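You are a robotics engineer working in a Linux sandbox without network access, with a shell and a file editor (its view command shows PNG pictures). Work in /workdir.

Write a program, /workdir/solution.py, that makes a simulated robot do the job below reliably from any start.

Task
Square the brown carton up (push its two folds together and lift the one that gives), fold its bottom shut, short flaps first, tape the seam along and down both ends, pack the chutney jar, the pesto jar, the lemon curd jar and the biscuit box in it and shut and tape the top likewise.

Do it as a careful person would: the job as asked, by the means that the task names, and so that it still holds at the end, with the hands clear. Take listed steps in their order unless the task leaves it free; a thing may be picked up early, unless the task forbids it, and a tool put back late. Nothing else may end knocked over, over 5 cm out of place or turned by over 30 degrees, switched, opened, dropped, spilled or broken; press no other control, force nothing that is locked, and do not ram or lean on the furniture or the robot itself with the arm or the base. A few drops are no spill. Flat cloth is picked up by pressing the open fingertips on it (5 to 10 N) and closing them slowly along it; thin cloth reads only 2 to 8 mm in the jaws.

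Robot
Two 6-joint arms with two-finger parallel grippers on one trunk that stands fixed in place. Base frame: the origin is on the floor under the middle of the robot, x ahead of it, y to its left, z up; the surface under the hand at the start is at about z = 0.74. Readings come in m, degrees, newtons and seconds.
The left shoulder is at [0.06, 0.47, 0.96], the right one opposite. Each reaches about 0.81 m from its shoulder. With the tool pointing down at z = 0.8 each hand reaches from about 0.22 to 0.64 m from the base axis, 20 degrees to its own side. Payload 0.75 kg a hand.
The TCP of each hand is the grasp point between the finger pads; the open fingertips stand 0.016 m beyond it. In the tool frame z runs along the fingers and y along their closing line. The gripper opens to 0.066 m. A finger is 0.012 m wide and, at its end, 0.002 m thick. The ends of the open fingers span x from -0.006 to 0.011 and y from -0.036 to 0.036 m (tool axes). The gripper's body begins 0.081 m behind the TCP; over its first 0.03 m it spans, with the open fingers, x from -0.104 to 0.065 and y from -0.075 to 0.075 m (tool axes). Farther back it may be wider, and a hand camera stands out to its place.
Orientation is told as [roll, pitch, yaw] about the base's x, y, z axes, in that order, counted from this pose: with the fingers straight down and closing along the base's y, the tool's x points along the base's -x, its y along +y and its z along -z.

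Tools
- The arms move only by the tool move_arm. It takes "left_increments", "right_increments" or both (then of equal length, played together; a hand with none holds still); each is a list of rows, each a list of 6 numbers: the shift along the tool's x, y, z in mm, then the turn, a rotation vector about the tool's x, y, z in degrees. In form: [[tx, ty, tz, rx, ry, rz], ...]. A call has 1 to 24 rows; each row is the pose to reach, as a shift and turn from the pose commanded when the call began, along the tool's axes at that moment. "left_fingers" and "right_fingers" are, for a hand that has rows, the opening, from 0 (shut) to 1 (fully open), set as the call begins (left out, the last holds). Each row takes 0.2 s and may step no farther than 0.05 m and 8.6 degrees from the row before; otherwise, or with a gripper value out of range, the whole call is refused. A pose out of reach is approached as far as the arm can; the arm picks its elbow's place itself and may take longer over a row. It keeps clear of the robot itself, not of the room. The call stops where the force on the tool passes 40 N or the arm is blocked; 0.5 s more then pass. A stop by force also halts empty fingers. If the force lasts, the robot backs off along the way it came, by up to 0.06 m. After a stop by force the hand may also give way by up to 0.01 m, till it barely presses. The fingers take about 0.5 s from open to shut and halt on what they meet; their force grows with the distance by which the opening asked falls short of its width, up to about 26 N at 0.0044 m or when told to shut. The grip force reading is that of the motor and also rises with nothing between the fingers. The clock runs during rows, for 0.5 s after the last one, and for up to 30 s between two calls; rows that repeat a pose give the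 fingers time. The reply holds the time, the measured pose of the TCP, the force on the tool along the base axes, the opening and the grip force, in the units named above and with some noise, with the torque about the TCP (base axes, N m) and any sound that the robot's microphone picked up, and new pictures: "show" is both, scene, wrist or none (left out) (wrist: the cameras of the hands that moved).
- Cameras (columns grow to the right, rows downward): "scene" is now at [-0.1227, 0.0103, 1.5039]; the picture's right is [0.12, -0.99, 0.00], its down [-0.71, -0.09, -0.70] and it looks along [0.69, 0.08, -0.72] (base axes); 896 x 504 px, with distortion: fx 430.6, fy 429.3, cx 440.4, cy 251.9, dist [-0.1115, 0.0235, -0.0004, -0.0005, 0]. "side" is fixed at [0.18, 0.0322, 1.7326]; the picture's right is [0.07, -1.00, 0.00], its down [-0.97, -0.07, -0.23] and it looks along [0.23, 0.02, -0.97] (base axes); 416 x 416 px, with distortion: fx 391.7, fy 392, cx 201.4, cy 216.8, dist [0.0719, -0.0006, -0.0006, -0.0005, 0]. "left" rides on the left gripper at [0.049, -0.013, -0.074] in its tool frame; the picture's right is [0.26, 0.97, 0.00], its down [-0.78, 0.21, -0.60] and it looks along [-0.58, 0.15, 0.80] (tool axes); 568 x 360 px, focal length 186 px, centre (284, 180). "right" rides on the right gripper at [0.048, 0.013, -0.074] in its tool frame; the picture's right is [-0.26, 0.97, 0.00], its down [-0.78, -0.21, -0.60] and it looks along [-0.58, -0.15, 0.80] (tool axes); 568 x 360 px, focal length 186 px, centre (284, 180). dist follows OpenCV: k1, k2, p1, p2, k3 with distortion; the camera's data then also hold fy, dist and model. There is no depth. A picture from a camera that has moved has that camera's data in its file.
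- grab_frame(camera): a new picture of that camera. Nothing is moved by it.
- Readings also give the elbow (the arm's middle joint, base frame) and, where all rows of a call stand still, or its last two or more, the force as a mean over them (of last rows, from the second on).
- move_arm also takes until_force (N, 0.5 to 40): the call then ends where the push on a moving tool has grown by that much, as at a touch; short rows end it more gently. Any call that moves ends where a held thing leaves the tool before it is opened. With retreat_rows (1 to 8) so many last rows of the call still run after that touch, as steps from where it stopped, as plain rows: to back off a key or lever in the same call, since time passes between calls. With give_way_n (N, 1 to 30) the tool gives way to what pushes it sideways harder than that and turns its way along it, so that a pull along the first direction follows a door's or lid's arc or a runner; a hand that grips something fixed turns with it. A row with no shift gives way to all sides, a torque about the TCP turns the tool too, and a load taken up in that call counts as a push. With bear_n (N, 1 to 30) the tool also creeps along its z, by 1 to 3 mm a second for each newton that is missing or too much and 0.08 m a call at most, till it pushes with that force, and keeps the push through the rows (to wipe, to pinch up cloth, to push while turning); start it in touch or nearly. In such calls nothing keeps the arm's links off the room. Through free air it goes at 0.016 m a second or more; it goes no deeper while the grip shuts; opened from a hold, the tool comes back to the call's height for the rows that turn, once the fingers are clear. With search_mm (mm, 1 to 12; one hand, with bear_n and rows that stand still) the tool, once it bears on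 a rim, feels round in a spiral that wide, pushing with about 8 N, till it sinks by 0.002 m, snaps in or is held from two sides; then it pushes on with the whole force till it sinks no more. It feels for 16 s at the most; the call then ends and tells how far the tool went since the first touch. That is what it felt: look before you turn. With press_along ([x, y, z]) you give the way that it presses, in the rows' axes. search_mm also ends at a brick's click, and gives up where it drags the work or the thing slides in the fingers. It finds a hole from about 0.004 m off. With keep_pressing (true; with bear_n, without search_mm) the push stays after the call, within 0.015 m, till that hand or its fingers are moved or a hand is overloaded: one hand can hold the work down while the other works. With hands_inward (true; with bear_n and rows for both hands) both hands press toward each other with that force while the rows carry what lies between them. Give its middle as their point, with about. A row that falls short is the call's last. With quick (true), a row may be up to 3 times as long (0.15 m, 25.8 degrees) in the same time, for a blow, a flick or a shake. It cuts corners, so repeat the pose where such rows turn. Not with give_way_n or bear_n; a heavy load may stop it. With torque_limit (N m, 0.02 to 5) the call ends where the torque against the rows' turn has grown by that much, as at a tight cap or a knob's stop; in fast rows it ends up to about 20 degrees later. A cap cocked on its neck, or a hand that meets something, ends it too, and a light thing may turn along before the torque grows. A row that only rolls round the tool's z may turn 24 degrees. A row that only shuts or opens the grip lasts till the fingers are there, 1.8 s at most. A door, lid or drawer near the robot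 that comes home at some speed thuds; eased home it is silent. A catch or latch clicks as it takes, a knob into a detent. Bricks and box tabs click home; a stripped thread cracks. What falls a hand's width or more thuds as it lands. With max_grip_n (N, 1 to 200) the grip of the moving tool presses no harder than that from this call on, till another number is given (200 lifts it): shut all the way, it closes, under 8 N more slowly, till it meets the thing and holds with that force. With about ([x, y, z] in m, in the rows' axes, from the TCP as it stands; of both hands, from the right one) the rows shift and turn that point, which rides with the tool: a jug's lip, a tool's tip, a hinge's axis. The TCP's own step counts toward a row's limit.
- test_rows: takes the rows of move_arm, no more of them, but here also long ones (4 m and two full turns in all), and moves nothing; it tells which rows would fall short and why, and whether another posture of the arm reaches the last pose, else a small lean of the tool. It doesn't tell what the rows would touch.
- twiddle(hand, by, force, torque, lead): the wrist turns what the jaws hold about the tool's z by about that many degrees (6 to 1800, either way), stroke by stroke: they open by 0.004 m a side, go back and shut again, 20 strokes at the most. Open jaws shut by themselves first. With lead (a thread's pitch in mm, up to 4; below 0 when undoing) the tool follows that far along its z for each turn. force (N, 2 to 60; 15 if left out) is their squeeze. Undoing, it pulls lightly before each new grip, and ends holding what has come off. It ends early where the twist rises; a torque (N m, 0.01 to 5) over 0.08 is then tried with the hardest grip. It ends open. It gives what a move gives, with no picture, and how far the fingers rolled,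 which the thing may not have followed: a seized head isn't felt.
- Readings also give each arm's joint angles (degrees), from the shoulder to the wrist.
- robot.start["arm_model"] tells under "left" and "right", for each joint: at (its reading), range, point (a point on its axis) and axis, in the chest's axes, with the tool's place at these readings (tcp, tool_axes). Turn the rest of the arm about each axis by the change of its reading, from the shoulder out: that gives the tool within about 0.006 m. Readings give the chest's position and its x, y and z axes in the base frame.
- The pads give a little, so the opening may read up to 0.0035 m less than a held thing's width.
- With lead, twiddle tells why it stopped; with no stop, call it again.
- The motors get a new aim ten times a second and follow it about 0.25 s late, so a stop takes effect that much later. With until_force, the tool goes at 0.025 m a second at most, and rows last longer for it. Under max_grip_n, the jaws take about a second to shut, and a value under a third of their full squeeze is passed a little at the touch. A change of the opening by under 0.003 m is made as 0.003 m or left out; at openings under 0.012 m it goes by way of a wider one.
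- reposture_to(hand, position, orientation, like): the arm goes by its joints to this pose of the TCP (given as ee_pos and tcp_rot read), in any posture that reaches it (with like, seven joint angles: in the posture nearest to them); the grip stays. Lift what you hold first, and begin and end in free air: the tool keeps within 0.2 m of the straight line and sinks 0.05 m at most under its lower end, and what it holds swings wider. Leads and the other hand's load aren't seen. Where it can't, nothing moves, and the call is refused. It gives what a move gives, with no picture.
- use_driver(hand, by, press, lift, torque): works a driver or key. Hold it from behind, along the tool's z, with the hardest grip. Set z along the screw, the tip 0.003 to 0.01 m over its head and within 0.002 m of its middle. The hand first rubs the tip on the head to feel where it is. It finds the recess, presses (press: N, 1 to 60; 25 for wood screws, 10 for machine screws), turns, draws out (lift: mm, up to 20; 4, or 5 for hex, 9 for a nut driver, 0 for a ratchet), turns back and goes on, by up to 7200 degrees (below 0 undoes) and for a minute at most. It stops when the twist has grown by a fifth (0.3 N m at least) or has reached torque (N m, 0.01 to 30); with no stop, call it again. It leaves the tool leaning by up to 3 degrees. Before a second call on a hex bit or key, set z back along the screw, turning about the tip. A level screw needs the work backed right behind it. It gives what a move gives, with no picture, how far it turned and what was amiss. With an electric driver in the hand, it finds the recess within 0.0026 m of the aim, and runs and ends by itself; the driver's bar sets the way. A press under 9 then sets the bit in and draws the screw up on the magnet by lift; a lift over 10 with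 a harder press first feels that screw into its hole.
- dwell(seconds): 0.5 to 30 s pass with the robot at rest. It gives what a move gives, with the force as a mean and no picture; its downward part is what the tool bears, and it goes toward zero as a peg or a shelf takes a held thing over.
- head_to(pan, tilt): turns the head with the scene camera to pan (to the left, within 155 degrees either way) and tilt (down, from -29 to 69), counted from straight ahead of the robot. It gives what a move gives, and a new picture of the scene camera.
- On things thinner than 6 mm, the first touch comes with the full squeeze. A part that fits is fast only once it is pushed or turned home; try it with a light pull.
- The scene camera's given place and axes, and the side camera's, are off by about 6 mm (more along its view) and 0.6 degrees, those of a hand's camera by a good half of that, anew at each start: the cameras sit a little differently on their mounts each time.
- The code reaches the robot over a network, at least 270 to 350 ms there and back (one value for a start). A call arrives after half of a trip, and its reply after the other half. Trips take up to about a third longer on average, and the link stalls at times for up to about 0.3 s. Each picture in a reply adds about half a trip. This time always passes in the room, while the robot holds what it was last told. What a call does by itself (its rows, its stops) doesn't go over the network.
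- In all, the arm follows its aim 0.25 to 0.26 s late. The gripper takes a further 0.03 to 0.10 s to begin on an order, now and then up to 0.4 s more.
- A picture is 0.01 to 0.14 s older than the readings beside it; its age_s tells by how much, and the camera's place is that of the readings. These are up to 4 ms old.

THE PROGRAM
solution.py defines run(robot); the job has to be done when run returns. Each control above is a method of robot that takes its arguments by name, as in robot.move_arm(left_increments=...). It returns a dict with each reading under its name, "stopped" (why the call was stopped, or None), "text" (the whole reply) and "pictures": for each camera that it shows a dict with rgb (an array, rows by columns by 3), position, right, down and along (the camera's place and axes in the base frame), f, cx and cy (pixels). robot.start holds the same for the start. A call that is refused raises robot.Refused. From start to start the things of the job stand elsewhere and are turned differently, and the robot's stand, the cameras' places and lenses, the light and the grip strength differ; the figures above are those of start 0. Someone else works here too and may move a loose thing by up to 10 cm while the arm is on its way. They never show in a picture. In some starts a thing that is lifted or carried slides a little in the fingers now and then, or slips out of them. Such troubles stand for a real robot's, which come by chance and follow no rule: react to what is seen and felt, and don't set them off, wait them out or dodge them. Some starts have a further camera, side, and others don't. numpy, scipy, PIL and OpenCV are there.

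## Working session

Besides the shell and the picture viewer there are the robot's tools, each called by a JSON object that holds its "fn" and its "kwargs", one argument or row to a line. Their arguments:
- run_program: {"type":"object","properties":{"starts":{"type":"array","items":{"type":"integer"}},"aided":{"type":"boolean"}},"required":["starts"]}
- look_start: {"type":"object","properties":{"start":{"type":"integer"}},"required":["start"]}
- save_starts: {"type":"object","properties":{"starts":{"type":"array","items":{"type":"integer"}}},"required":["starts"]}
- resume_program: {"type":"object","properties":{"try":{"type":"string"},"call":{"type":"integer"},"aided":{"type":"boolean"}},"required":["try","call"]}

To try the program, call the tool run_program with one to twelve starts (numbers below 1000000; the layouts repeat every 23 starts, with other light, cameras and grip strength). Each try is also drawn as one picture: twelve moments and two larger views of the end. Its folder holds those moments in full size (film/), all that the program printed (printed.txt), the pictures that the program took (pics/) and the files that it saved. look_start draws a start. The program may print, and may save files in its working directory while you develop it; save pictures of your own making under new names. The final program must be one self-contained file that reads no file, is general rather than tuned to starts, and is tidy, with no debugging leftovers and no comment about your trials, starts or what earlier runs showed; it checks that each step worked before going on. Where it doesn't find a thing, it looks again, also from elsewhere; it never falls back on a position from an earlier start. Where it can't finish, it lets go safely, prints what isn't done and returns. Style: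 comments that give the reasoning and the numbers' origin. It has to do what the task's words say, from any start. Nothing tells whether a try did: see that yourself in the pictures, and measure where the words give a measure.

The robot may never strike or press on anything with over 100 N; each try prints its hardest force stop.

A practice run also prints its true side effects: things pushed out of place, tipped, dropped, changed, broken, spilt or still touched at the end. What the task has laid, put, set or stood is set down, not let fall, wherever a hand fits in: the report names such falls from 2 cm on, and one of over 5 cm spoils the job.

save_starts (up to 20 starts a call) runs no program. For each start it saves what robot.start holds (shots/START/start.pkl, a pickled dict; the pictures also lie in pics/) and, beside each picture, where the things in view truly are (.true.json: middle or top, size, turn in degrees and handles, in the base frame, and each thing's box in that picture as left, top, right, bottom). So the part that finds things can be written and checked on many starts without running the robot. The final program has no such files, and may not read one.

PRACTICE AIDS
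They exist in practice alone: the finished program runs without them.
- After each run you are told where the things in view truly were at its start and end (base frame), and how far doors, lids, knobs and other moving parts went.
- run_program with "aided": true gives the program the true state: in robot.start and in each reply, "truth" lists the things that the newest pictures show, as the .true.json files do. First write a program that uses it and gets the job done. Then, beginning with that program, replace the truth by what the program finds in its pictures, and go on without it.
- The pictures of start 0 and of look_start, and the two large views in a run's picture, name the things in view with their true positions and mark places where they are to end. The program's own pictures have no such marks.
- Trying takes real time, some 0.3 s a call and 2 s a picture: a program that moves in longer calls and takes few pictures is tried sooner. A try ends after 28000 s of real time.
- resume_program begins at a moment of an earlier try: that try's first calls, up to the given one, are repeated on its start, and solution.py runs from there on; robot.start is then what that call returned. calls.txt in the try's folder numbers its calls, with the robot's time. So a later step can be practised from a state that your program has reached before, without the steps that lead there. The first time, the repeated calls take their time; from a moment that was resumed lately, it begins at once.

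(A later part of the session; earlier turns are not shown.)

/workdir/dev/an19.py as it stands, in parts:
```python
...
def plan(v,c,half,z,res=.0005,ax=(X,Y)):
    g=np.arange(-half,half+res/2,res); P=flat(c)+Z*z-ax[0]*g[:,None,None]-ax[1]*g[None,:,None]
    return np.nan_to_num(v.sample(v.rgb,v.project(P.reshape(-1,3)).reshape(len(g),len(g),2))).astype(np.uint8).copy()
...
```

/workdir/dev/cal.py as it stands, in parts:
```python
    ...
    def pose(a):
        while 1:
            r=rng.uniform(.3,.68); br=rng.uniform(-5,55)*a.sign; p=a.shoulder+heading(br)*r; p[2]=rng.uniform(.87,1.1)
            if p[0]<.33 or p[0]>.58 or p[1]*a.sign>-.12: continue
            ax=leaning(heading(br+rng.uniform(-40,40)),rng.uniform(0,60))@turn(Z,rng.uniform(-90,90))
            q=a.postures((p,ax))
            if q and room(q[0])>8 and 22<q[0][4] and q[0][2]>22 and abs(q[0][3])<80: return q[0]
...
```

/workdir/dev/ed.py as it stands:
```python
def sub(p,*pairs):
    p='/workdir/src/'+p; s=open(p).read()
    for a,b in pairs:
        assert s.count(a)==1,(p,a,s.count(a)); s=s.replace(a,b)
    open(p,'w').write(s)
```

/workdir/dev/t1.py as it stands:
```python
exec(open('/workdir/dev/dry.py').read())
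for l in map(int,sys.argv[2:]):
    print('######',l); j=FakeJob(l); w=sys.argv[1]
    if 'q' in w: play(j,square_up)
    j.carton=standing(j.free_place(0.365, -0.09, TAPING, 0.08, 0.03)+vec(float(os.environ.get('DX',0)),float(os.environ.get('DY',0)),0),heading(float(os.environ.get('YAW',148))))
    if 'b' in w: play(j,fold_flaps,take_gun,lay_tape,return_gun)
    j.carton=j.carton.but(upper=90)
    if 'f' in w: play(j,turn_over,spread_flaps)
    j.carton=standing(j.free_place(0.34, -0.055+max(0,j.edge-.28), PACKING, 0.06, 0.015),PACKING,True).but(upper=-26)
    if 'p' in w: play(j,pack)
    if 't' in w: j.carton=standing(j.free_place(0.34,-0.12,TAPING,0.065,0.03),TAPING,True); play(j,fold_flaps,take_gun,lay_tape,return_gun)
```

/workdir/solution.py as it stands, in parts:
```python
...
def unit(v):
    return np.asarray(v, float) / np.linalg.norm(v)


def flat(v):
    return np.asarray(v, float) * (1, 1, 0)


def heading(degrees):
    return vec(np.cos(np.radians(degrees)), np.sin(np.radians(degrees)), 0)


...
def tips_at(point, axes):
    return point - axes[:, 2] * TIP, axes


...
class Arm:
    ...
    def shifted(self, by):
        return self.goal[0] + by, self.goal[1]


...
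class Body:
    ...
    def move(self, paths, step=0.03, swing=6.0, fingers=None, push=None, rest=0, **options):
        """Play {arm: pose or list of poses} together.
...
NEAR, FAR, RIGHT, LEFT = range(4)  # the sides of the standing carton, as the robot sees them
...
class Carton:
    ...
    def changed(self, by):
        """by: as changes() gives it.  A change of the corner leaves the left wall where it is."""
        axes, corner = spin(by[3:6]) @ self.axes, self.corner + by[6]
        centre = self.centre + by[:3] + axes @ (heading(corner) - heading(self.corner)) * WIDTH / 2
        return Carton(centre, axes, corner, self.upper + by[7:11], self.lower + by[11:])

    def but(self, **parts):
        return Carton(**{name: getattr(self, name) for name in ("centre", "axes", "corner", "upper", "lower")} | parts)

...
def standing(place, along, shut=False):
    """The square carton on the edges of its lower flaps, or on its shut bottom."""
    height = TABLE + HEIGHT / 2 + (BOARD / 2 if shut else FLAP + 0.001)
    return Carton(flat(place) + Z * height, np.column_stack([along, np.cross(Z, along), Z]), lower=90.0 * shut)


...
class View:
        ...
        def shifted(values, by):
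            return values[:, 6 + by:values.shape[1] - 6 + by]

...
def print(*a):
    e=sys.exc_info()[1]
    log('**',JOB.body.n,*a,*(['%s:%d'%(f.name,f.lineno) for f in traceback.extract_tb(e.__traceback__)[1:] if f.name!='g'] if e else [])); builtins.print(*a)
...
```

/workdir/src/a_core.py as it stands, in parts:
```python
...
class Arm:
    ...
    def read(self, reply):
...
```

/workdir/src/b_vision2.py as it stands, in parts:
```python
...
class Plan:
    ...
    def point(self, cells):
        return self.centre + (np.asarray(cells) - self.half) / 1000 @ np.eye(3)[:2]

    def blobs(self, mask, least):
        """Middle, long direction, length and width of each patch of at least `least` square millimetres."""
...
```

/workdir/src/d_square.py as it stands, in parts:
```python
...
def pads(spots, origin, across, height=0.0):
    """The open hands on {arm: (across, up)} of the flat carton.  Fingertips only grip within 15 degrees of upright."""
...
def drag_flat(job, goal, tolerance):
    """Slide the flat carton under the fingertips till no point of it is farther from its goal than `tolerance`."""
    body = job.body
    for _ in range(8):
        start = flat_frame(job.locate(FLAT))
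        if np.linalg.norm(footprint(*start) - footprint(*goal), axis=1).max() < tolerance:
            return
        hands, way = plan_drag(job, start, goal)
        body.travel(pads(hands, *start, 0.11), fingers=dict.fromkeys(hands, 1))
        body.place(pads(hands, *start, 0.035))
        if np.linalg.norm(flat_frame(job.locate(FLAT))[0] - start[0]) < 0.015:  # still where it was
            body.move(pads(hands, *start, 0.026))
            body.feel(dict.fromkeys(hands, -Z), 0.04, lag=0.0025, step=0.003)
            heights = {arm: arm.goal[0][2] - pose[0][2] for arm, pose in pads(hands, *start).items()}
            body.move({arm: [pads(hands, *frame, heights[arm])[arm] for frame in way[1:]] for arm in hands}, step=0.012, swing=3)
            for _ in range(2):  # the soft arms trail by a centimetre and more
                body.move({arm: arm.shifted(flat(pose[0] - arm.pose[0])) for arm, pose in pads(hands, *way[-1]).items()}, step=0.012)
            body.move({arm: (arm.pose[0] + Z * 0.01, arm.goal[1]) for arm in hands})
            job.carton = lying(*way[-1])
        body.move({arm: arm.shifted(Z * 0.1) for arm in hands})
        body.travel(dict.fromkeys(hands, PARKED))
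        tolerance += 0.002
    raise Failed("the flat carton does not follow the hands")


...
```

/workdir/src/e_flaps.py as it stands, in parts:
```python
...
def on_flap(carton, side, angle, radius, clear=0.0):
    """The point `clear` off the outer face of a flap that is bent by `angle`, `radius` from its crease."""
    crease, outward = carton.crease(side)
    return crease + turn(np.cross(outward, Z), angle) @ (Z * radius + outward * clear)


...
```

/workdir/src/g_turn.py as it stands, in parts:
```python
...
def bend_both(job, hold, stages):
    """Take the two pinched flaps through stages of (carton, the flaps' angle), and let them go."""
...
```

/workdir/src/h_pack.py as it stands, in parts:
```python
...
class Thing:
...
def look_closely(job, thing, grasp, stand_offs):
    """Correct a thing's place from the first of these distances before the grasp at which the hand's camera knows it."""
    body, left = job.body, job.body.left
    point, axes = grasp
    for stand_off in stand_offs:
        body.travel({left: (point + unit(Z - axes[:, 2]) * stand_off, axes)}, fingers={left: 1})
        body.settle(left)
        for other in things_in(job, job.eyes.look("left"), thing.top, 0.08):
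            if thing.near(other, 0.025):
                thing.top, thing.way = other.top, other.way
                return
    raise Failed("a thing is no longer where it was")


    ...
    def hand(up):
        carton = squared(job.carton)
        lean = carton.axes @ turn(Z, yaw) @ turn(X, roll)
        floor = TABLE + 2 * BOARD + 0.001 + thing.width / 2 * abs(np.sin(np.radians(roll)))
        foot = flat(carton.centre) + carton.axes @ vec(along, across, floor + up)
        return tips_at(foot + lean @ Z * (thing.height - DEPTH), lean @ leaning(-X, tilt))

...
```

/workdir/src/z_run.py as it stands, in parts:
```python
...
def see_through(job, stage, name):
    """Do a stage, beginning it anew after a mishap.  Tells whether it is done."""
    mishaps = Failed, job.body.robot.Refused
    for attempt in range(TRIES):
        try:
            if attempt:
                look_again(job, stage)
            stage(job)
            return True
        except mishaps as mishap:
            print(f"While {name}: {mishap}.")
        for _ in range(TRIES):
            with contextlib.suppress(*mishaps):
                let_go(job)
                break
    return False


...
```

```bash
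cd /workdir && python3 - <<'E'
exec(open('/workdir/dev/ed.py').read())
p='/workdir/src/a_core.py'; s=open(p).read()
s='''"""Make up a flat carton, tape its bottom, pack three jars and a biscuit box in it, and tape its top.

The stages, in the task's order:
  1. Find carton, tray and tape gun, and calibrate the arms and cameras on the flat carton.
  2. Push the two folds together and lift the one that gives; bend the tube square and stand it bottom up.
  3. Fold the short flaps, then the long ones.  While the left hand holds them, the right one lays tape up the
     far wall, along the seam and down the near wall, and puts the gun back.
  4. Turn the carton upright, spread its top flaps and set the four things down in it.
  5. Shut and tape the top like the bottom.

The carton is found by fitting a model of its twelve boards to the edges in the pictures.  The soft arms have no
force sensor, so touch is felt, and force is set, by how far a hand trails its command.  Each step checks its
result by sight, touch, grip or sound; after a mishap the hands let go, the robot looks again and the stage goes on
from what it finds.  The sizes of things are measured in the pictures.  Units are metres, degrees and newtons.
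"""
'''+s
open(p,'w').write(s)
sub('z_run.py',('''    mishaps = Failed, job.body.robot.Refused
''','''    mishaps = Failed, job.body.robot.Refused, ValueError, cv2.error  # the last two where a picture gives nothing to fit
'''))
E
cat src/*.py > solution.py; python3 -m py_compile solution.py; python3 -m pyflakes solution.py 2>&1 | head; awk 'length>130' solution.py | cut -c1-60 | wc -l; awk '{ if (length>m) m=length } END {print m}' solution.py
python3 - <<'E'
import ast,re,collections
src=open('/workdir/solution.py').read(); t=ast.parse(src)
names=[n.name for n in ast.walk(t) if isinstance(n,(ast.FunctionDef,ast.ClassDef))]+[x.id for n in t.body if isinstance(n,ast.Assign) for tg in n.targets for x in ast.walk(tg) if isinstance(x,ast.Name)]
print('used once:',[n for n in names if len(re.findall(r'\b'+n+r'\b',src))<2])
# unused locals / args
for f in ast.walk(t):
    if isinstance(f,ast.FunctionDef):
        st=collections.Counter(); ld=collections.Counter()
        for n in ast.walk(f):
            if isinstance(n,ast.Name): (st if isinstance(n.ctx,ast.Store) else ld)[n.id]+=1
        u=[k for k in list(st)+[a.arg for a in f.args.args] if not ld[k] and k not in('_','self')]
        if u: print(f.name,u)
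for m in re.findall(r'^import (\w+)',src,re.M): 
    if len(re.findall(r'\b'+m+r'\b',src))<2: print('unused import',m)
E
grep -n -i -E "trial|\bstart [0-9]|earlier run|\brun [0-9]|layout|debug|todo" solution.py
```

```text
python3.13: No module named pyflakes
5
140
used once: []
bend_square ['right']
unused import numpy
```

```bash
cd /workdir && awk 'length>127 {print FILENAME": "length": "$0}' src/*.py
```

```text
src/b_vision2.py: 131:     return list(plan.blobs((warmth > 0.33) & (plan.green - plan.blue < 0.5 * warmth), 400)), plan.point(np.argwhere(warmth > 0.33))
src/c_room.py: 129:         corners = np.array([along * i * 0.104 + np.cross(Z, along) * j * 0.079 for i, j in ((1, 1), (1, -1), (-1, -1), (-1, 1))])
src/d_square.py: 129:             body.move({arm: [pads(hands, *frame, heights[arm])[arm] for frame in way[1:]] for arm in hands}, step=0.012, swing=3)
src/d_square.py: 133:                 body.move({arm: arm.shifted(flat(pose[0] - arm.pose[0])) for arm, pose in pads(hands, *way[-1]).items()}, step=0.012)
src/e_flaps.py: 129:         body.move({arm: [poses[arm] for poses in stages] for arm in body.arms}, push=dict.fromkeys(body.arms, 0 * Z), step=0.012)
src/e_flaps.py: 132:         return tips_at(on_flap(carton, LEFT, angle, radius, 0.005) + a * 0.062 + axes[:, 1] * np.sign(axes[:, 1] @ s) * 0.034, axes)
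src/e_flaps.py: 130:         body.move({left: [left.shifted(Z * 0.03 - s * 0.005), left.shifted(Z * 0.07 - s * 0.04)]}, push={left: 0 * Z}, step=0.012)
src/g_turn.py: 140:         job.carton = standing(end[0], heading(end[1]), shut=True) if roll > 45 else job.carton.but(centre=end[0] + Z * job.carton.centre[2])
src/g_turn.py: 130:     bend_both(job, long_hold, [(carton.changed(raised), -10), (goal.changed(raised), -15), (goal, -35), (goal, -56), (goal, -28)])
src/h_pack.py: 129:     body.move({left: [left.shifted(Z * 0.04), left.shifted(Z * 0.1 + unit(flat(left.shoulder - left.tips)) * 0.03)]}, step=0.015)
src/h_pack.py: 128:     body.move({left: [(middle + near * 0.22 + Z * 1.0, left.goal[1]), (middle + near * 0.08 + Z * 1.0, hand(0)[1])]}, step=0.02)
src/h_pack.py: 131:     body.move({left: [left.shifted(Z * 0.02 - left.goal[1][:, 2] * 0.02), ((middle + flat(hand(0)[0])) / 2 + Z * 0.94, hand(0)[1]),
```

```bash
cd /workdir && python3 - <<'E'
exec(open('/workdir/dev/ed.py').read())
sub('b_vision2.py',('''    return list(plan.blobs((warmth > 0.33) & (plan.green - plan.blue < 0.5 * warmth), 400)), plan.point(np.argwhere(warmth > 0.33))
''','''    red = (warmth > 0.33) & (plan.green - plan.blue < 0.5 * warmth)
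    return list(plan.blobs(red, 400)), plan.point(np.argwhere(warmth > 0.33))
'''))
sub('c_room.py',('''        corners = np.array([along * i * 0.104 + np.cross(Z, along) * j * 0.079 for i, j in ((1, 1), (1, -1), (-1, -1), (-1, 1))])
''','''        corners = np.array(((1, 1), (1, -1), (-1, -1), (-1, 1))) @ (along * 0.104, np.cross(Z, along) * 0.079)
'''))
sub('d_square.py',('''            body.move({arm: [pads(hands, *frame, heights[arm])[arm] for frame in way[1:]] for arm in hands}, step=0.012, swing=3)
''','''            body.move({arm: [pads(hands, *frame, heights[arm])[arm] for frame in way[1:]] for arm in hands},
                      step=0.012, swing=3)
'''),('''                body.move({arm: arm.shifted(flat(pose[0] - arm.pose[0])) for arm, pose in pads(hands, *way[-1]).items()}, step=0.012)
''','''                body.move({arm: arm.shifted(flat(pose[0] - arm.pose[0])) for arm, pose in pads(hands, *way[-1]).items()},
                          step=0.012)
'''),('''    body = job.body
    left, right = body.arms
    for aside in (0.003, 0.009, -0.002):''','''    body, left = job.body, job.body.left
    for aside in (0.003, 0.009, -0.002):'''))
sub('e_flaps.py',('''        body.move({arm: [poses[arm] for poses in stages] for arm in body.arms}, push=dict.fromkeys(body.arms, 0 * Z), step=0.012)
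''','''        body.move({arm: [poses[arm] for poses in stages] for arm in body.arms},
                  push=dict.fromkeys(body.arms, 0 * Z), step=0.012)
'''),('''        return tips_at(on_flap(carton, LEFT, angle, radius, 0.005) + a * 0.062 + axes[:, 1] * np.sign(axes[:, 1] @ s) * 0.034, axes)
''','''        to_middle = axes[:, 1] * np.sign(axes[:, 1] @ s) * 0.034  # from that finger
        return tips_at(on_flap(carton, LEFT, angle, radius, 0.005) + a * 0.062 + to_middle, axes)
'''),('''        body.move({left: [left.shifted(Z * 0.03 - s * 0.005), left.shifted(Z * 0.07 - s * 0.04)]}, push={left: 0 * Z}, step=0.012)
''','''        body.move({left: [left.shifted(Z * 0.03 - s * 0.005), left.shifted(Z * 0.07 - s * 0.04)]},
                  push={left: 0 * Z}, step=0.012)
'''))
sub('g_turn.py',('''        job.carton = standing(end[0], heading(end[1]), shut=True) if roll > 45 else job.carton.but(centre=end[0] + Z * job.carton.centre[2])
''','''        # Set down after a mishap, it is expected the way up that it is nearer to.
        job.carton = (standing(end[0], heading(end[1]), shut=True) if roll > 45
                      else job.carton.but(centre=end[0] + Z * job.carton.centre[2]))
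'''),('''    bend_both(job, long_hold, [(carton.changed(raised), -10), (goal.changed(raised), -15), (goal, -35), (goal, -56), (goal, -28)])
''','''    bend_both(job, long_hold, [(carton.changed(raised), -10), (goal.changed(raised), -15),
                               (goal, -35), (goal, -56), (goal, -28)])
'''))
sub('h_pack.py',('''    body.move({left: [left.shifted(Z * 0.04), left.shifted(Z * 0.1 + unit(flat(left.shoulder - left.tips)) * 0.03)]}, step=0.015)
''','''    inward = unit(flat(left.shoulder - left.tips))
    body.move({left: [left.shifted(Z * 0.04), left.shifted(Z * 0.1 + inward * 0.03)]}, step=0.015)
'''),('''    body.move({left: [(middle + near * 0.22 + Z * 1.0, left.goal[1]), (middle + near * 0.08 + Z * 1.0, hand(0)[1])]}, step=0.02)
''','''    body.move({left: [(middle + near * 0.22 + Z * 1.0, left.goal[1]),
                      (middle + near * 0.08 + Z * 1.0, hand(0)[1])]}, step=0.02)
'''),('''    body.move({left: [left.shifted(Z * 0.02 - left.goal[1][:, 2] * 0.02), ((middle + flat(hand(0)[0])) / 2 + Z * 0.94, hand(0)[1]),
''','''    body.move({left: [left.shifted(Z * 0.02 - left.goal[1][:, 2] * 0.02),
                      ((middle + flat(hand(0)[0])) / 2 + Z * 0.94, hand(0)[1]),
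'''))
E
cat > fin.sh <<'E'
#!/bin/bash
cd /workdir; cat src/*.py > solution.py; python3 -m py_compile solution.py
E
chmod +x fin.sh; ./fin.sh; python3 -c "
import numpy as np
a=np.array([1.,2,0]);b=np.array([0.,1,3]);print(np.array(((1, 1), (1, -1), (-1, -1), (-1, 1))) @ (a,b))"; for l in 0 7; do python3 dev/t1.py q b f p t $l 2>&1 | tail -4 | cut -c1-200; done; ./fin.sh; cp -r src old/src_137
```

```text
[[ 1.  3.  3.]
 [ 1.  1. -3.]
 [-1. -3. -3.]
 [-1. -1.  3.]]
  File "/workdir/dev/t1.py", line 2, in <module>
    for l in map(int,sys.argv[2:]):
             ~~~^^^^^^^^^^^^^^^^^^
ValueError: invalid literal for int() with base 10: 'b'
  File "/workdir/dev/t1.py", line 2, in <module>
    for l in map(int,sys.argv[2:]):
             ~~~^^^^^^^^^^^^^^^^^^
ValueError: invalid literal for int() with base 10: 'b'
```

```bash
cd /workdir && python3 dev/t1.py qbfpt 0 7 2>&1 | tail -20 | cut -c1-200; ./fin.sh; tail -5 solution.py; wc solution.py
```

```text
fold_short_flaps:132 r   49   25   93    0   62   -9 (353 -136 853) room 45 q5 62 step 1 rad 0.44 sp 459 m0.75 hh 0.005
fold_left_flap:191 l   41   49   74   94   62  -35 (389 -74 902) room 21 q5 62 step 1 rad 0.52 sp 517 m0.96 hh 0.009
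fold_left_flap:191 l   42   50   73   94   61  -35 (384 -83 897) room 20 q5 61 step 1 rad 0.52 sp 519 m0.97 hh 0.009
fold_left_flap:191 l   43   51   73   95   61  -36 (380 -90 890) room 19 q5 61 step 1 rad 0.52 sp 521 m0.97 hh 0.008
fold_left_flap:191 l   44   53   72   96   60  -37 (374 -98 880) room 17 q5 60 step 1 rad 0.52 sp 523 m0.98 hh 0.012
fold_right_flap:216 r   29   -2  132   56   32   21 (344 -204 903) room 41 q5 31 step 17 rad 0.26 sp 298 m0.46 
== fold_flaps done t 845
take_gun:43 r   -5    4  110   -1   58 -171 (441 -508 920) room 4 q5 58 step 6 rad 0.31 sp 446 m0.56 
take_gun:49 r   -5   17  119   -2   36 -170 (441 -508 800) room 4 q5 36 step 4 rad 0.35 sp 388 m0.61 
take_gun:50 r   -5   25  120   -3   28 -169 (441 -508 750) room 5 q5 28 step 2 rad 0.35 sp 356 m0.64 
take_gun:56 r   -5    8   95   -1   70 -171 (480 -514 970) room 4 q5 30 step 2 rad 0.36 sp 452 m0.76 
== take_gun done t 870
lay_tape:257 l   45   56   47   49   60  -80 (420 -91 865) room 14 q5 60 step 2 rad 0.57 sp 576 m1.05 
lay_tape:258 l   45   58   48   50   58  -82 (420 -91 845) room 12 q5 58 step 1 rad 0.57 sp 576 m1.05 
lay_tape:277 l   37   48   48   47   71  -80 (463 -23 945) room 13 q5 59 step 1 rad 0.56 sp 577 m1.05 
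== lay_tape done t 974
return_gun:74 r   -5    8   95   -1   70 -171 (480 -514 970) room 4 q5 70 step 6 rad 0.27 sp 452 m0.73 
return_gun:76 r   -5   24  120   -3   28 -169 (441 -508 752) room 4 q5 28 step 2 rad 0.35 sp 447 m0.66 
return_gun:79 r   -5    5  112   -1   55 -171 (441 -508 902) room 4 q5 33 step 6 rad 0.35 sp 386 m0.62 
== return_gun done t 1008
    for index, (stage, name) in enumerate(STAGES):
        if not see_through(job, stage, name):
            print("Not done: " + ", ".join(name for _, name in STAGES[index:]) + ".")
            return
    print("The carton is packed, shut and taped.")
  2443  16142 123169 solution.py
```

{"fn": "run_program", "kwargs": {
  "starts": [230,231,232,233,234,235,236,237,238,239,240,241],
  "aided": false
}}

```text
start 230: the program ran to its end; ended at 1541 s after 803 calls; force stops 0; side effects: none; picture: runs/137_start230/film.png
truly, at the start (base frame, m): brown carton middle [0.358, 0.006, 0.742], turned -72.0 degrees; chutney jar middle [0.684, 0.192, 0.778], turned 73.0 degrees; brown carton inside top [0.316, -0.008, 0.818], turned -72.0 degrees; pesto jar middle [0.605, 0.204, 0.778], turned 82.0 degrees; lemon curd jar middle [0.526, 0.217, 0.778], turned 91.0 degrees; biscuit box middle [0.447, 0.229, 0.774], turned 81.0 degrees; brown carton left wall middle [0.351, 0.03, 0.748], turned to 2.0 degrees (shut 90.0, open 0.0); brown carton back wall middle [0.404, -0.137, 0.751], turned to 178.0 degrees (shut 90.0, open 0.0); brown carton left bottom flap middle [0.27, 0.004, 0.748], turned to 0.0 degrees (shut 90.0, open 0.0); brown carton front bottom flap middle [0.274, -0.021, 0.742], turned to 0.0 degrees (shut 90.0, open 0.0); brown carton back bottom flap middle [0.319, -0.164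, 0.751], turned to 0.0 degrees (shut 90.0, open 0.0); brown carton left top flap middle [0.432, 0.055, 0.748], turned to 0.0 degrees (shut 90.0, open 0.0); brown carton front top flap middle [0.443, 0.033, 0.742], turned to 0.0 degrees (shut 90.0, open 0.0); brown carton back top flap middle [0.488, -0.11, 0.751], turned to 0.0 degrees (shut 90.0, open 0.0); pantry tray middle [0.558, 0.212, 0.746], turned 81.0 degrees; yellow napkin middle [0.421, 0.549, 0.742], its own corners [[0.6, 0.373, 0.74], [0.601, 0.726, 0.74], [0.24, 0.723, 0.74], [0.24, 0.374, 0.74]], 100% lying open
truly, at the end (base frame, m): brown carton middle [0.37, -0.057, 0.792], turned -34.0 degrees; chutney jar middle [0.267, -0.121, 0.782], turned -36.0 degrees; brown carton inside top [0.328, -0.121, 0.748], turned -34.0 degrees; pesto jar middle [0.326, -0.164, 0.781], turned -28.0 degrees; lemon curd jar middle [0.391, -0.144, 0.782], turned 35.0 degrees; biscuit box middle [0.336, -0.084, 0.776], turned 59.0 degrees; brown carton back top flap middle [0.311, -0.156, 0.843], turned to 90.2 degrees (shut 90.0, open 0.0); brown carton right top flap middle [0.382, -0.159, 0.839], turned to 90.0 degrees (shut 90.0, open 0.0); brown carton back wall middle [0.29, -0.188, 0.792], turned to 92.5 degrees (shut 90.0, open 0.0); brown carton front top flap middle [0.349, -0.089, 0.843], turned to 90.3 degrees (shut 90.0, open 0.0); brown carton left top flap middle [0.278, -0.086, 0.839], turned to 90.0 degrees (shut 90.0, open 0.0); brown carton left wall middle [0.246, -0.066, 0.792], turned to 87.5 degrees (shut 90.0, open 0.0); brown carton back bottom flap middle [0.311, -0.156, 0.742], turned to 90.0 degrees (shut 90.0, open 0.0); brown carton left bottom flap middle [0.278, -0.086, 0.745],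 turned to 89.7 degrees (shut 90.0, open 0.0); brown carton front bottom flap middle [0.349, -0.089, 0.742], turned to 90.0 degrees (shut 90.0, open 0.0); pantry tray middle [0.558, 0.212, 0.746], turned 81.0 degrees
truly, parts that move: brown carton left wall turns from 90 (shut) to 0 (open) degrees: 2 at the start, 2 to 135 on the way, 87.5 at the end; brown carton back wall turns from 90 (shut) to 0 (open) degrees: 178 at the start, 45 to 178 on the way, 92.5 at the end; brown carton left bottom flap turns from 90 (shut) to 0 (open) degrees: 0 at the start, -1.4 to 99.6 on the way, 89.7 at the end; brown carton front bottom flap turns from 90 (shut) to 0 (open) degrees: 0 at the start, -54.8 to 90.3 on the way, 90 at the end; brown carton back bottom flap turns from 90 (shut) to 0 (open) degrees: 0 at the start, -13.9 to 90.3 on the way, 90 at the end; brown carton left top flap turns from 90 (shut) to 0 (open) degrees: 0 at the start, -31.2 to 106.9 on the way, 90 at the end; brown carton front top flap turns from 90 (shut) to 0 (open) degrees: 0 at the start, -49.2 to 90.3 on the way, 90.3 at the end; brown carton back top flap turns from 90 (shut) to 0 (open) degrees: 0 at the start, -50.7 to 90.3 on the way, 90.2 at the end
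While shutting and taping the top: the tape does not cover the seam and both ends.
The carton is packed, shut and taped.

start 231: the program ran to its end; ended at 1475 s after 795 calls; force stops 0; side effects: none; picture: runs/137_start231/film.png
truly, at the start (base frame, m): brown carton middle [0.42, -0.156, 0.742], turned -81.0 degrees; chutney jar middle [0.479, 0.147, 0.778], turned -77.0 degrees; brown carton inside top [0.376, -0.163, 0.818], turned -81.0 degrees; pesto jar middle [0.554, 0.175, 0.778], turned -68.0 degrees; lemon curd jar middle [0.629, 0.203, 0.778], turned -59.0 degrees; biscuit box middle [0.704, 0.231, 0.774], turned -69.0 degrees; brown carton left bottom flap middle [0.332, -0.145, 0.748], turned to 0.0 degrees (shut 90.0, open 0.0); brown carton front bottom flap middle [0.333, -0.171, 0.742], turned to 0.0 degrees (shut 90.0, open 0.0); brown carton left wall middle [0.416, -0.131, 0.748], turned to 2.0 degrees (shut 90.0, open 0.0); yellow napkin middle [0.471, 0.499, 0.742], its own corners [[0.65, 0.323, 0.74], [0.651, 0.676, 0.74], [0.29, 0.673, 0.74], [0.29, 0.324, 0.74]], 100% lying open; brown carton left top flap middle [0.5, -0.117, 0.748], turned to 0.0 degrees (shut 90.0, open 0.0); brown carton front top flap middle [0.508, -0.142, 0.742], turned to 0.0 degrees (shut 90.0, open 0.0); brown carton back bottom flap middle [0.357, -0.319, 0.751], turned to 0.0 degrees (shut 90.0, open 0.0); brown carton back wall middle [0.445, -0.304, 0.751], turned to 178.0 degrees (shut 90.0, open 0.0)
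truly, at the end (base frame, m): brown carton middle [0.373, -0.049, 0.792], turned -32.0 degrees; chutney jar middle [0.396, -0.136, 0.782], turned -120.0 degrees; brown carton inside top [0.332, -0.114, 0.748], turned -32.0 degrees; pesto jar middle [0.331, -0.157, 0.781], turned -175.0 degrees; lemon curd jar middle [0.267, -0.121, 0.782], turned -170.0 degrees; biscuit box middle [0.336, -0.083, 0.777], turned -121.0 degrees; brown carton back top flap middle [0.317, -0.15, 0.843], turned to 90.2 degrees (shut 90.0, open 0.0); brown carton right top flap middle [0.388, -0.151, 0.839], turned to 90.0 degrees (shut 90.0, open 0.0); brown carton back wall middle [0.297, -0.183, 0.792], turned to 92.6 degrees (shut 90.0, open 0.0); brown carton left top flap middle [0.282, -0.081, 0.839], turned to 90.0 degrees (shut 90.0, open 0.0); brown carton front top flap middle [0.353, -0.082, 0.843], turned to 90.3 degrees (shut 90.0, open 0.0); brown carton right wall middle [0.421, -0.171, 0.792], turned to 87.4 degrees (shut 90.0, open 0.0); brown carton left wall middle [0.249, -0.062, 0.792], turned to 87.4 degrees (shut 90.0, open 0.0); brown carton back bottom flap middle [0.317, -0.15, 0.742], turned to 90.0 degrees (shut 90.0, open 0.0); brown carton left bottom flap middle [0.282, -0.081, 0.745], turned to 89.7 degrees (shut 90.0, open 0.0); brown carton front bottom flap middle [0.353, -0.082, 0.742], turned to 90.0 degrees (shut 90.0, open 0.0)
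truly, parts that move: brown carton left bottom flap turns from 90 (shut) to 0 (open) degrees: 0 at the start, -1 to 97.6 on the way, 89.7 at the end; brown carton front bottom flap turns from 90 (shut) to 0 (open) degrees: 0 at the start, -54.5 to 90.3 on the way, 90 at the end; brown carton left wall turns from 90 (shut) to 0 (open) degrees: 2 at the start, 2 to 135 on the way, 87.4 at the end; brown carton left top flap turns from 90 (shut) to 0 (open) degrees: 0 at the start, -30.9 to 106.3 on the way, 90 at the end; brown carton front top flap turns from 90 (shut) to 0 (open) degrees: 0 at the start, -52.1 to 90.3 on the way, 90.3 at the end; brown carton back bottom flap turns from 90 (shut) to 0 (open) degrees: 0 at the start, -13.5 to 90.3 on the way, 90 at the end; brown carton back wall turns from 90 (shut) to 0 (open) degrees: 178 at the start, 45 to 178 on the way, 92.6 at the end; brown carton back top flap turns from 90 (shut) to 0 (open) degrees: 0 at the start, -53 to 90.3 on the way, 90.2 at the end
The carton is packed, shut and taped.

start 232: the program ran to its end; ended at 1426 s after 735 calls; force stops 0; side effects: none; picture: runs/137_start232/film.png
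truly, at the start (base frame, m): brown carton middle [0.429, -0.182, 0.742], turned -73.0 degrees; chutney jar middle [0.392, 0.156, 0.778], turned -81.0 degrees; brown carton inside top [0.386, -0.195, 0.818], turned -73.0 degrees; pesto jar middle [0.468, 0.179, 0.778], turned -72.0 degrees; lemon curd jar middle [0.545, 0.202, 0.778], turned -63.0 degrees; biscuit box middle [0.622, 0.225, 0.774], turned -73.0 degrees; brown carton left bottom flap middle [0.34, -0.183, 0.748], turned to 0.0 degrees (shut 90.0, open 0.0); brown carton front bottom flap middle [0.344, -0.208, 0.742], turned to 0.0 degrees (shut 90.0, open 0.0); brown carton left wall middle [0.421, -0.158, 0.748], turned to 2.0 degrees (shut 90.0, open 0.0); brown carton left top flap middle [0.502, -0.132, 0.748], turned to 0.0 degrees (shut 90.0, open 0.0); brown carton back bottom flap middle [0.389, -0.351, 0.751], turned to 0.0 degrees (shut 90.0, open 0.0); brown carton front top flap middle [0.513, -0.155, 0.742], turned to 0.0 degrees (shut 90.0, open 0.0); pantry tray middle [0.514, 0.193, 0.746], turned -73.0 degrees; brown carton back wall middle [0.473, -0.325, 0.751], turned to 178.0 degrees (shut 90.0, open 0.0); brown carton back top flap middle [0.558, -0.298, 0.751], turned to 0.0 degrees (shut 90.0, open 0.0)
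truly, at the end (base frame, m): brown carton middle [0.379, -0.054, 0.792], turned -33.0 degrees; chutney jar middle [0.399, -0.141, 0.782], turned -120.0 degrees; pesto jar middle [0.335, -0.159, 0.78], turned -175.0 degrees; lemon curd jar middle [0.271, -0.123, 0.782], turned -171.0 degrees; biscuit box middle [0.343, -0.079, 0.776], turned -121.0 degrees; brown carton back top flap middle [0.322, -0.154, 0.843], turned to 90.2 degrees (shut 90.0, open 0.0); brown carton right top flap middle [0.393, -0.156, 0.839], turned to 90.0 degrees (shut 90.0, open 0.0); brown carton back wall middle [0.302, -0.186, 0.792], turned to 92.5 degrees (shut 90.0, open 0.0); brown carton left top flap middle [0.287, -0.084, 0.839], turned to 90.0 degrees (shut 90.0, open 0.0); brown carton front top flap middle [0.358, -0.086, 0.843], turned to 90.3 degrees (shut 90.0, open 0.0); brown carton left wall middle [0.254, -0.065, 0.792], turned to 87.5 degrees (shut 90.0, open 0.0); brown carton back bottom flap middle [0.322, -0.154, 0.742], turned to 90.0 degrees (shut 90.0, open 0.0); brown carton left bottom flap middle [0.287, -0.084, 0.745], turned to 89.7 degrees (shut 90.0, open 0.0); brown carton front bottom flap middle [0.358, -0.086, 0.742], turned to 90.0 degrees (shut 90.0, open 0.0); pantry tray middle [0.514, 0.193, 0.746], turned -73.0 degrees; red tape gun middle [0.513, -0.491, 0.769], turned 6.0 degrees
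truly, parts that move: brown carton left bottom flap turns from 90 (shut) to 0 (open) degrees: 0 at the start, -1.1 to 97.5 on the way, 89.7 at the end; brown carton front bottom flap turns from 90 (shut) to 0 (open) degrees: 0 at the start, -56.7 to 90.3 on the way, 90 at the end; brown carton left wall turns from 90 (shut) to 0 (open) degrees: 2 at the start, 2 to 135 on the way, 87.5 at the end; brown carton left top flap turns from 90 (shut) to 0 (open) degrees: 0 at the start, -30.7 to 107.1 on the way, 90 at the end; brown carton back bottom flap turns from 90 (shut) to 0 (open) degrees: 0 at the start, -14.2 to 90.3 on the way, 90 at the end; brown carton front top flap turns from 90 (shut) to 0 (open) degrees: 0 at the start, -47.9 to 90.3 on the way, 90.3 at the end; brown carton back wall turns from 90 (shut) to 0 (open) degrees: 178 at the start, 45 to 178 on the way, 92.5 at the end; brown carton back top flap turns from 90 (shut) to 0 (open) degrees: 0 at the start, -49.6 to 90.3 on the way, 90.2 at the end
The carton is packed, shut and taped.

start 233: the program ran to its end; ended at 1398 s after 732 calls; force stops 0; side effects: none; picture: runs/137_start233/film.png
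truly, at the start (base frame, m): brown carton middle [0.434, -0.184, 0.742], turned -57.0 degrees; chutney jar middle [0.54, 0.041, 0.778], turned 55.0 degrees; brown carton inside top [0.397, -0.208, 0.818], turned -57.0 degrees; pesto jar middle [0.469, 0.077, 0.778], turned 64.0 degrees; lemon curd jar middle [0.397, 0.114, 0.778], turned 73.0 degrees; biscuit box middle [0.326, 0.15, 0.774], turned 63.0 degrees; brown carton left bottom flap middle [0.349, -0.21, 0.748], turned to 0.0 degrees (shut 90.0, open 0.0); brown carton front bottom flap middle [0.36, -0.233, 0.742], turned to 0.0 degrees (shut 90.0, open 0.0); brown carton left wall middle [0.421, -0.163, 0.748], turned to 2.0 degrees (shut 90.0, open 0.0); brown carton left top flap middle [0.492, -0.117, 0.748], turned to 0.0 degrees (shut 90.0, open 0.0); brown carton front top flap middle [0.509, -0.135, 0.742], turned to 0.0 degrees (shut 90.0, open 0.0); brown carton back bottom flap middle [0.442, -0.358, 0.751], turned to 0.0 degrees (shut 90.0, open 0.0); yellow napkin middle [0.471, 0.449, 0.742], its own corners [[0.65, 0.273, 0.74], [0.65, 0.627, 0.74], [0.29, 0.623, 0.74], [0.29, 0.274, 0.74]], 100% lying open; brown carton back wall middle [0.516, -0.31, 0.751], turned to 178.0 degrees (shut 90.0, open 0.0); brown carton back top flap middle [0.591, -0.261, 0.751], turned to 0.0 degrees (shut 90.0, open 0.0); pantry tray middle [0.426, 0.099, 0.746], turned 63.0 degrees
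truly, at the end (base frame, m): brown carton middle [0.37, -0.053, 0.792], turned -32.0 degrees; chutney jar middle [0.265, -0.121, 0.782], turned -24.0 degrees; brown carton inside top [0.329, -0.118, 0.748], turned -32.0 degrees; pesto jar middle [0.328, -0.159, 0.781], turned 23.0 degrees; lemon curd jar middle [0.392, -0.14, 0.782], turned 85.0 degrees; biscuit box middle [0.322, -0.071, 0.777], turned 60.0 degrees; brown carton back top flap middle [0.313, -0.154, 0.843], turned to 90.2 degrees (shut 90.0, open 0.0); brown carton right top flap middle [0.384, -0.155, 0.839], turned to 90.0 degrees (shut 90.0, open 0.0); brown carton back wall middle [0.293, -0.186, 0.792], turned to 92.5 degrees (shut 90.0, open 0.0); brown carton left top flap middle [0.278, -0.084, 0.839], turned to 90.0 degrees (shut 90.0, open 0.0); brown carton front top flap middle [0.349, -0.085, 0.843], turned to 90.3 degrees (shut 90.0, open 0.0); brown carton right wall middle [0.417, -0.174, 0.792], turned to 87.5 degrees (shut 90.0, open 0.0); brown carton left wall middle [0.245, -0.065, 0.792], turned to 87.5 degrees (shut 90.0, open 0.0); brown carton back bottom flap middle [0.313, -0.154, 0.742], turned to 90.0 degrees (shut 90.0, open 0.0); brown carton left bottom flap middle [0.278, -0.084, 0.745], turned to 89.7 degrees (shut 90.0, open 0.0); brown carton front bottom flap middle [0.349, -0.085, 0.742], turned to 90.0 degrees (shut 90.0, open 0.0)
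truly, parts that move: brown carton left bottom flap turns from 90 (shut) to 0 (open) degrees: 0 at the start, -1.3 to 97.2 on the way, 89.7 at the end; brown carton front bottom flap turns from 90 (shut) to 0 (open) degrees: 0 at the start, -55.4 to 90.3 on the way, 90 at the end; brown carton left wall turns from 90 (shut) to 0 (open) degrees: 2 at the start, 2 to 135 on the way, 87.5 at the end; brown carton left top flap turns from 90 (shut) to 0 (open) degrees: 0 at the start, -30.8 to 107.3 on the way, 90 at the end; brown carton front top flap turns from 90 (shut) to 0 (open) degrees: 0 at the start, -50.1 to 90.3 on the way, 90.3 at the end; brown carton back bottom flap turns from 90 (shut) to 0 (open) degrees: 0 at the start, -14.7 to 90.3 on the way, 90 at the end; brown carton back wall turns from 90 (shut) to 0 (open) degrees: 178 at the start, 45 to 178 on the way, 92.5 at the end; brown carton back top flap turns from 90 (shut) to 0 (open) degrees: 0 at the start, -49.9 to 90.3 on the way, 90.2 at the end
The carton is packed, shut and taped.

start 234: the program ran to its end; ended at 1432 s after 744 calls; force stops 0; side effects: none; picture: runs/137_start234/film.png
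truly, at the start (base frame, m): chutney jar middle [0.547, 0.175, 0.778], turned 80.0 degrees; brown carton inside top [0.461, -0.113, 0.818], turned -112.0 degrees; pesto jar middle [0.467, 0.177, 0.778], turned 89.0 degrees; lemon curd jar middle [0.387, 0.18, 0.778], turned 98.0 degrees; biscuit box middle [0.307, 0.183, 0.774], turned 88.0 degrees; pantry tray middle [0.419, 0.179, 0.746], turned 88.0 degrees; brown carton left bottom flap middle [0.433, -0.074, 0.748], turned to 0.0 degrees (shut 90.0, open 0.0); brown carton front bottom flap middle [0.42, -0.096, 0.742], turned to 0.0 degrees (shut 90.0, open 0.0); brown carton back bottom flap middle [0.363, -0.235, 0.751], turned to 0.0 degrees (shut 90.0, open 0.0); brown carton left wall middle [0.512, -0.106, 0.748], turned to 2.0 degrees (shut 90.0, open 0.0); brown carton back wall middle [0.446, -0.268, 0.751], turned to 178.0 degrees (shut 90.0, open 0.0)
truly, at the end (base frame, m): brown carton middle [0.372, -0.056, 0.792], turned -32.0 degrees; chutney jar middle [0.272, -0.12, 0.782], turned -24.0 degrees; brown carton inside top [0.331, -0.121, 0.748], turned -32.0 degrees; pesto jar middle [0.328, -0.165, 0.781], turned -9.0 degrees; lemon curd jar middle [0.393, -0.143, 0.782], turned 61.0 degrees; biscuit box middle [0.333, -0.083, 0.777], turned 60.0 degrees; brown carton back top flap middle [0.315, -0.157, 0.843], turned to 90.2 degrees (shut 90.0, open 0.0); brown carton right top flap middle [0.386, -0.158, 0.839], turned to 90.0 degrees (shut 90.0, open 0.0); brown carton back wall middle [0.295, -0.189, 0.792], turned to 92.2 degrees (shut 90.0, open 0.0); brown carton left top flap middle [0.28, -0.087, 0.839], turned to 90.0 degrees (shut 90.0, open 0.0); brown carton front top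 flap middle [0.351, -0.088, 0.843], turned to 90.3 degrees (shut 90.0, open 0.0); brown carton right wall middle [0.419, -0.177, 0.792], turned to 87.8 degrees (shut 90.0, open 0.0); brown carton left wall middle [0.247, -0.068, 0.792], turned to 87.8 degrees (shut 90.0, open 0.0); brown carton back bottom flap middle [0.315, -0.157, 0.742], turned to 90.0 degrees (shut 90.0, open 0.0); pantry tray middle [0.419, 0.179, 0.746], turned 88.0 degrees; brown carton left bottom flap middle [0.28, -0.087, 0.745], turned to 89.7 degrees (shut 90.0, open 0.0)
truly, parts that move: brown carton left bottom flap turns from 90 (shut) to 0 (open) degrees: 0 at the start, -2 to 98.9 on the way, 89.7 at the end; brown carton front bottom flap turns from 90 (shut) to 0 (open) degrees: 0 at the start, -59.5 to 90.3 on the way, 90 at the end; brown carton back bottom flap turns from 90 (shut) to 0 (open) degrees: 0 at the start, -14.4 to 90.3 on the way, 90 at the end; brown carton left wall turns from 90 (shut) to 0 (open) degrees: 2 at the start, 2 to 135 on the way, 87.8 at the end; brown carton back wall turns from 90 (shut) to 0 (open) degrees: 178 at the start, 45 to 178 on the way, 92.2 at the end; brown carton back top flap turns from 90 (shut) to 0 (open) degrees: 0 at the start, -49.7 to 90.4 on the way, 90.2 at the end; brown carton front top flap turns from 90 (shut) to 0 (open) degrees: 0 at the start, -50.3 to 90.3 on the way, 90.3 at the end; brown carton left top flap turns from 90 (shut) to 0 (open) degrees: 0 at the start, -30.6 to 106.6 on the way, 90 at the end
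While packing: stopped in row 5 (left hand): the held thing left the tool.
The carton is packed, shut and taped.

start 235: the program ran to its end; ended at 1255 s after 700 calls; force stops 0; side effects: none; picture: runs/137_start235/film.png
truly, at the start (base frame, m): brown carton middle [0.365, -0.046, 0.742], turned -101.0 degrees; chutney jar middle [0.648, 0.282, 0.778], turned 98.0 degrees; brown carton inside top [0.322, -0.037, 0.818], turned -101.0 degrees; pesto jar middle [0.571, 0.26, 0.778], turned 107.0 degrees; lemon curd jar middle [0.494, 0.237, 0.778], turned 116.0 degrees; biscuit box middle [0.418, 0.215, 0.774], turned 106.0 degrees; brown carton left wall middle [0.37, -0.021, 0.748], turned to 2.0 degrees (shut 90.0, open 0.0); brown carton left bottom flap middle [0.287, -0.004, 0.748], turned to 0.0 degrees (shut 90.0, open 0.0); brown carton front bottom flap middle [0.278, -0.028, 0.742], turned to 0.0 degrees (shut 90.0, open 0.0); brown carton back wall middle [0.336, -0.193, 0.751], turned to 178.0 degrees (shut 90.0, open 0.0); brown carton left top flap middle [0.454, -0.038, 0.748], turned to 0.0 degrees (shut 90.0, open 0.0); brown carton front top flap middle [0.452, -0.063, 0.742], turned to 0.0 degrees (shut 90.0, open 0.0); brown carton back bottom flap middle [0.249, -0.175, 0.751], turned to 0.0 degrees (shut 90.0, open 0.0); brown carton back top flap middle [0.423, -0.21, 0.751], turned to 0.0 degrees (shut 90.0, open 0.0); pantry tray middle [0.525, 0.246, 0.746], turned 106.0 degrees; yellow napkin middle [0.421, 0.549, 0.742], its own corners [[0.6, 0.373, 0.74], [0.601, 0.726, 0.74], [0.24, 0.723, 0.74], [0.24, 0.374, 0.74]], 100% lying open
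truly, at the end (base frame, m): brown carton middle [0.37, -0.051, 0.792], turned -32.0 degrees; chutney jar middle [0.27, -0.118, 0.782], turned -18.0 degrees; brown carton inside top [0.329, -0.116, 0.748], turned -32.0 degrees; pesto jar middle [0.329, -0.158, 0.781], turned -8.0 degrees; lemon curd jar middle [0.396, -0.14, 0.782], turned 66.0 degrees; biscuit box middle [0.336, -0.075, 0.776], turned 60.0 degrees; brown carton back top flap middle [0.314, -0.152, 0.843], turned to 90.2 degrees (shut 90.0, open 0.0); brown carton right top flap middle [0.385, -0.153, 0.839], turned to 90.0 degrees (shut 90.0, open 0.0); brown carton back wall middle [0.294, -0.185, 0.792], turned to 92.6 degrees (shut 90.0, open 0.0); brown carton left top flap middle [0.279, -0.083, 0.839], turned to 90.0 degrees (shut 90.0, open 0.0); brown carton front top flap middle [0.35, -0.083, 0.843], turned to 90.3 degrees (shut 90.0, open 0.0); brown carton left wall middle [0.245, -0.064, 0.792], turned to 87.4 degrees (shut 90.0, open 0.0); brown carton back bottom flap middle [0.314, -0.152, 0.742], turned to 90.0 degrees (shut 90.0, open 0.0); red tape gun middle [0.396, -0.417, 0.769], turned -8.0 degrees; brown carton left bottom flap middle [0.279, -0.083, 0.745], turned to 89.7 degrees (shut 90.0, open 0.0); brown carton front bottom flap middle [0.35, -0.083, 0.742], turned to 90.0 degrees (shut 90.0, open 0.0)
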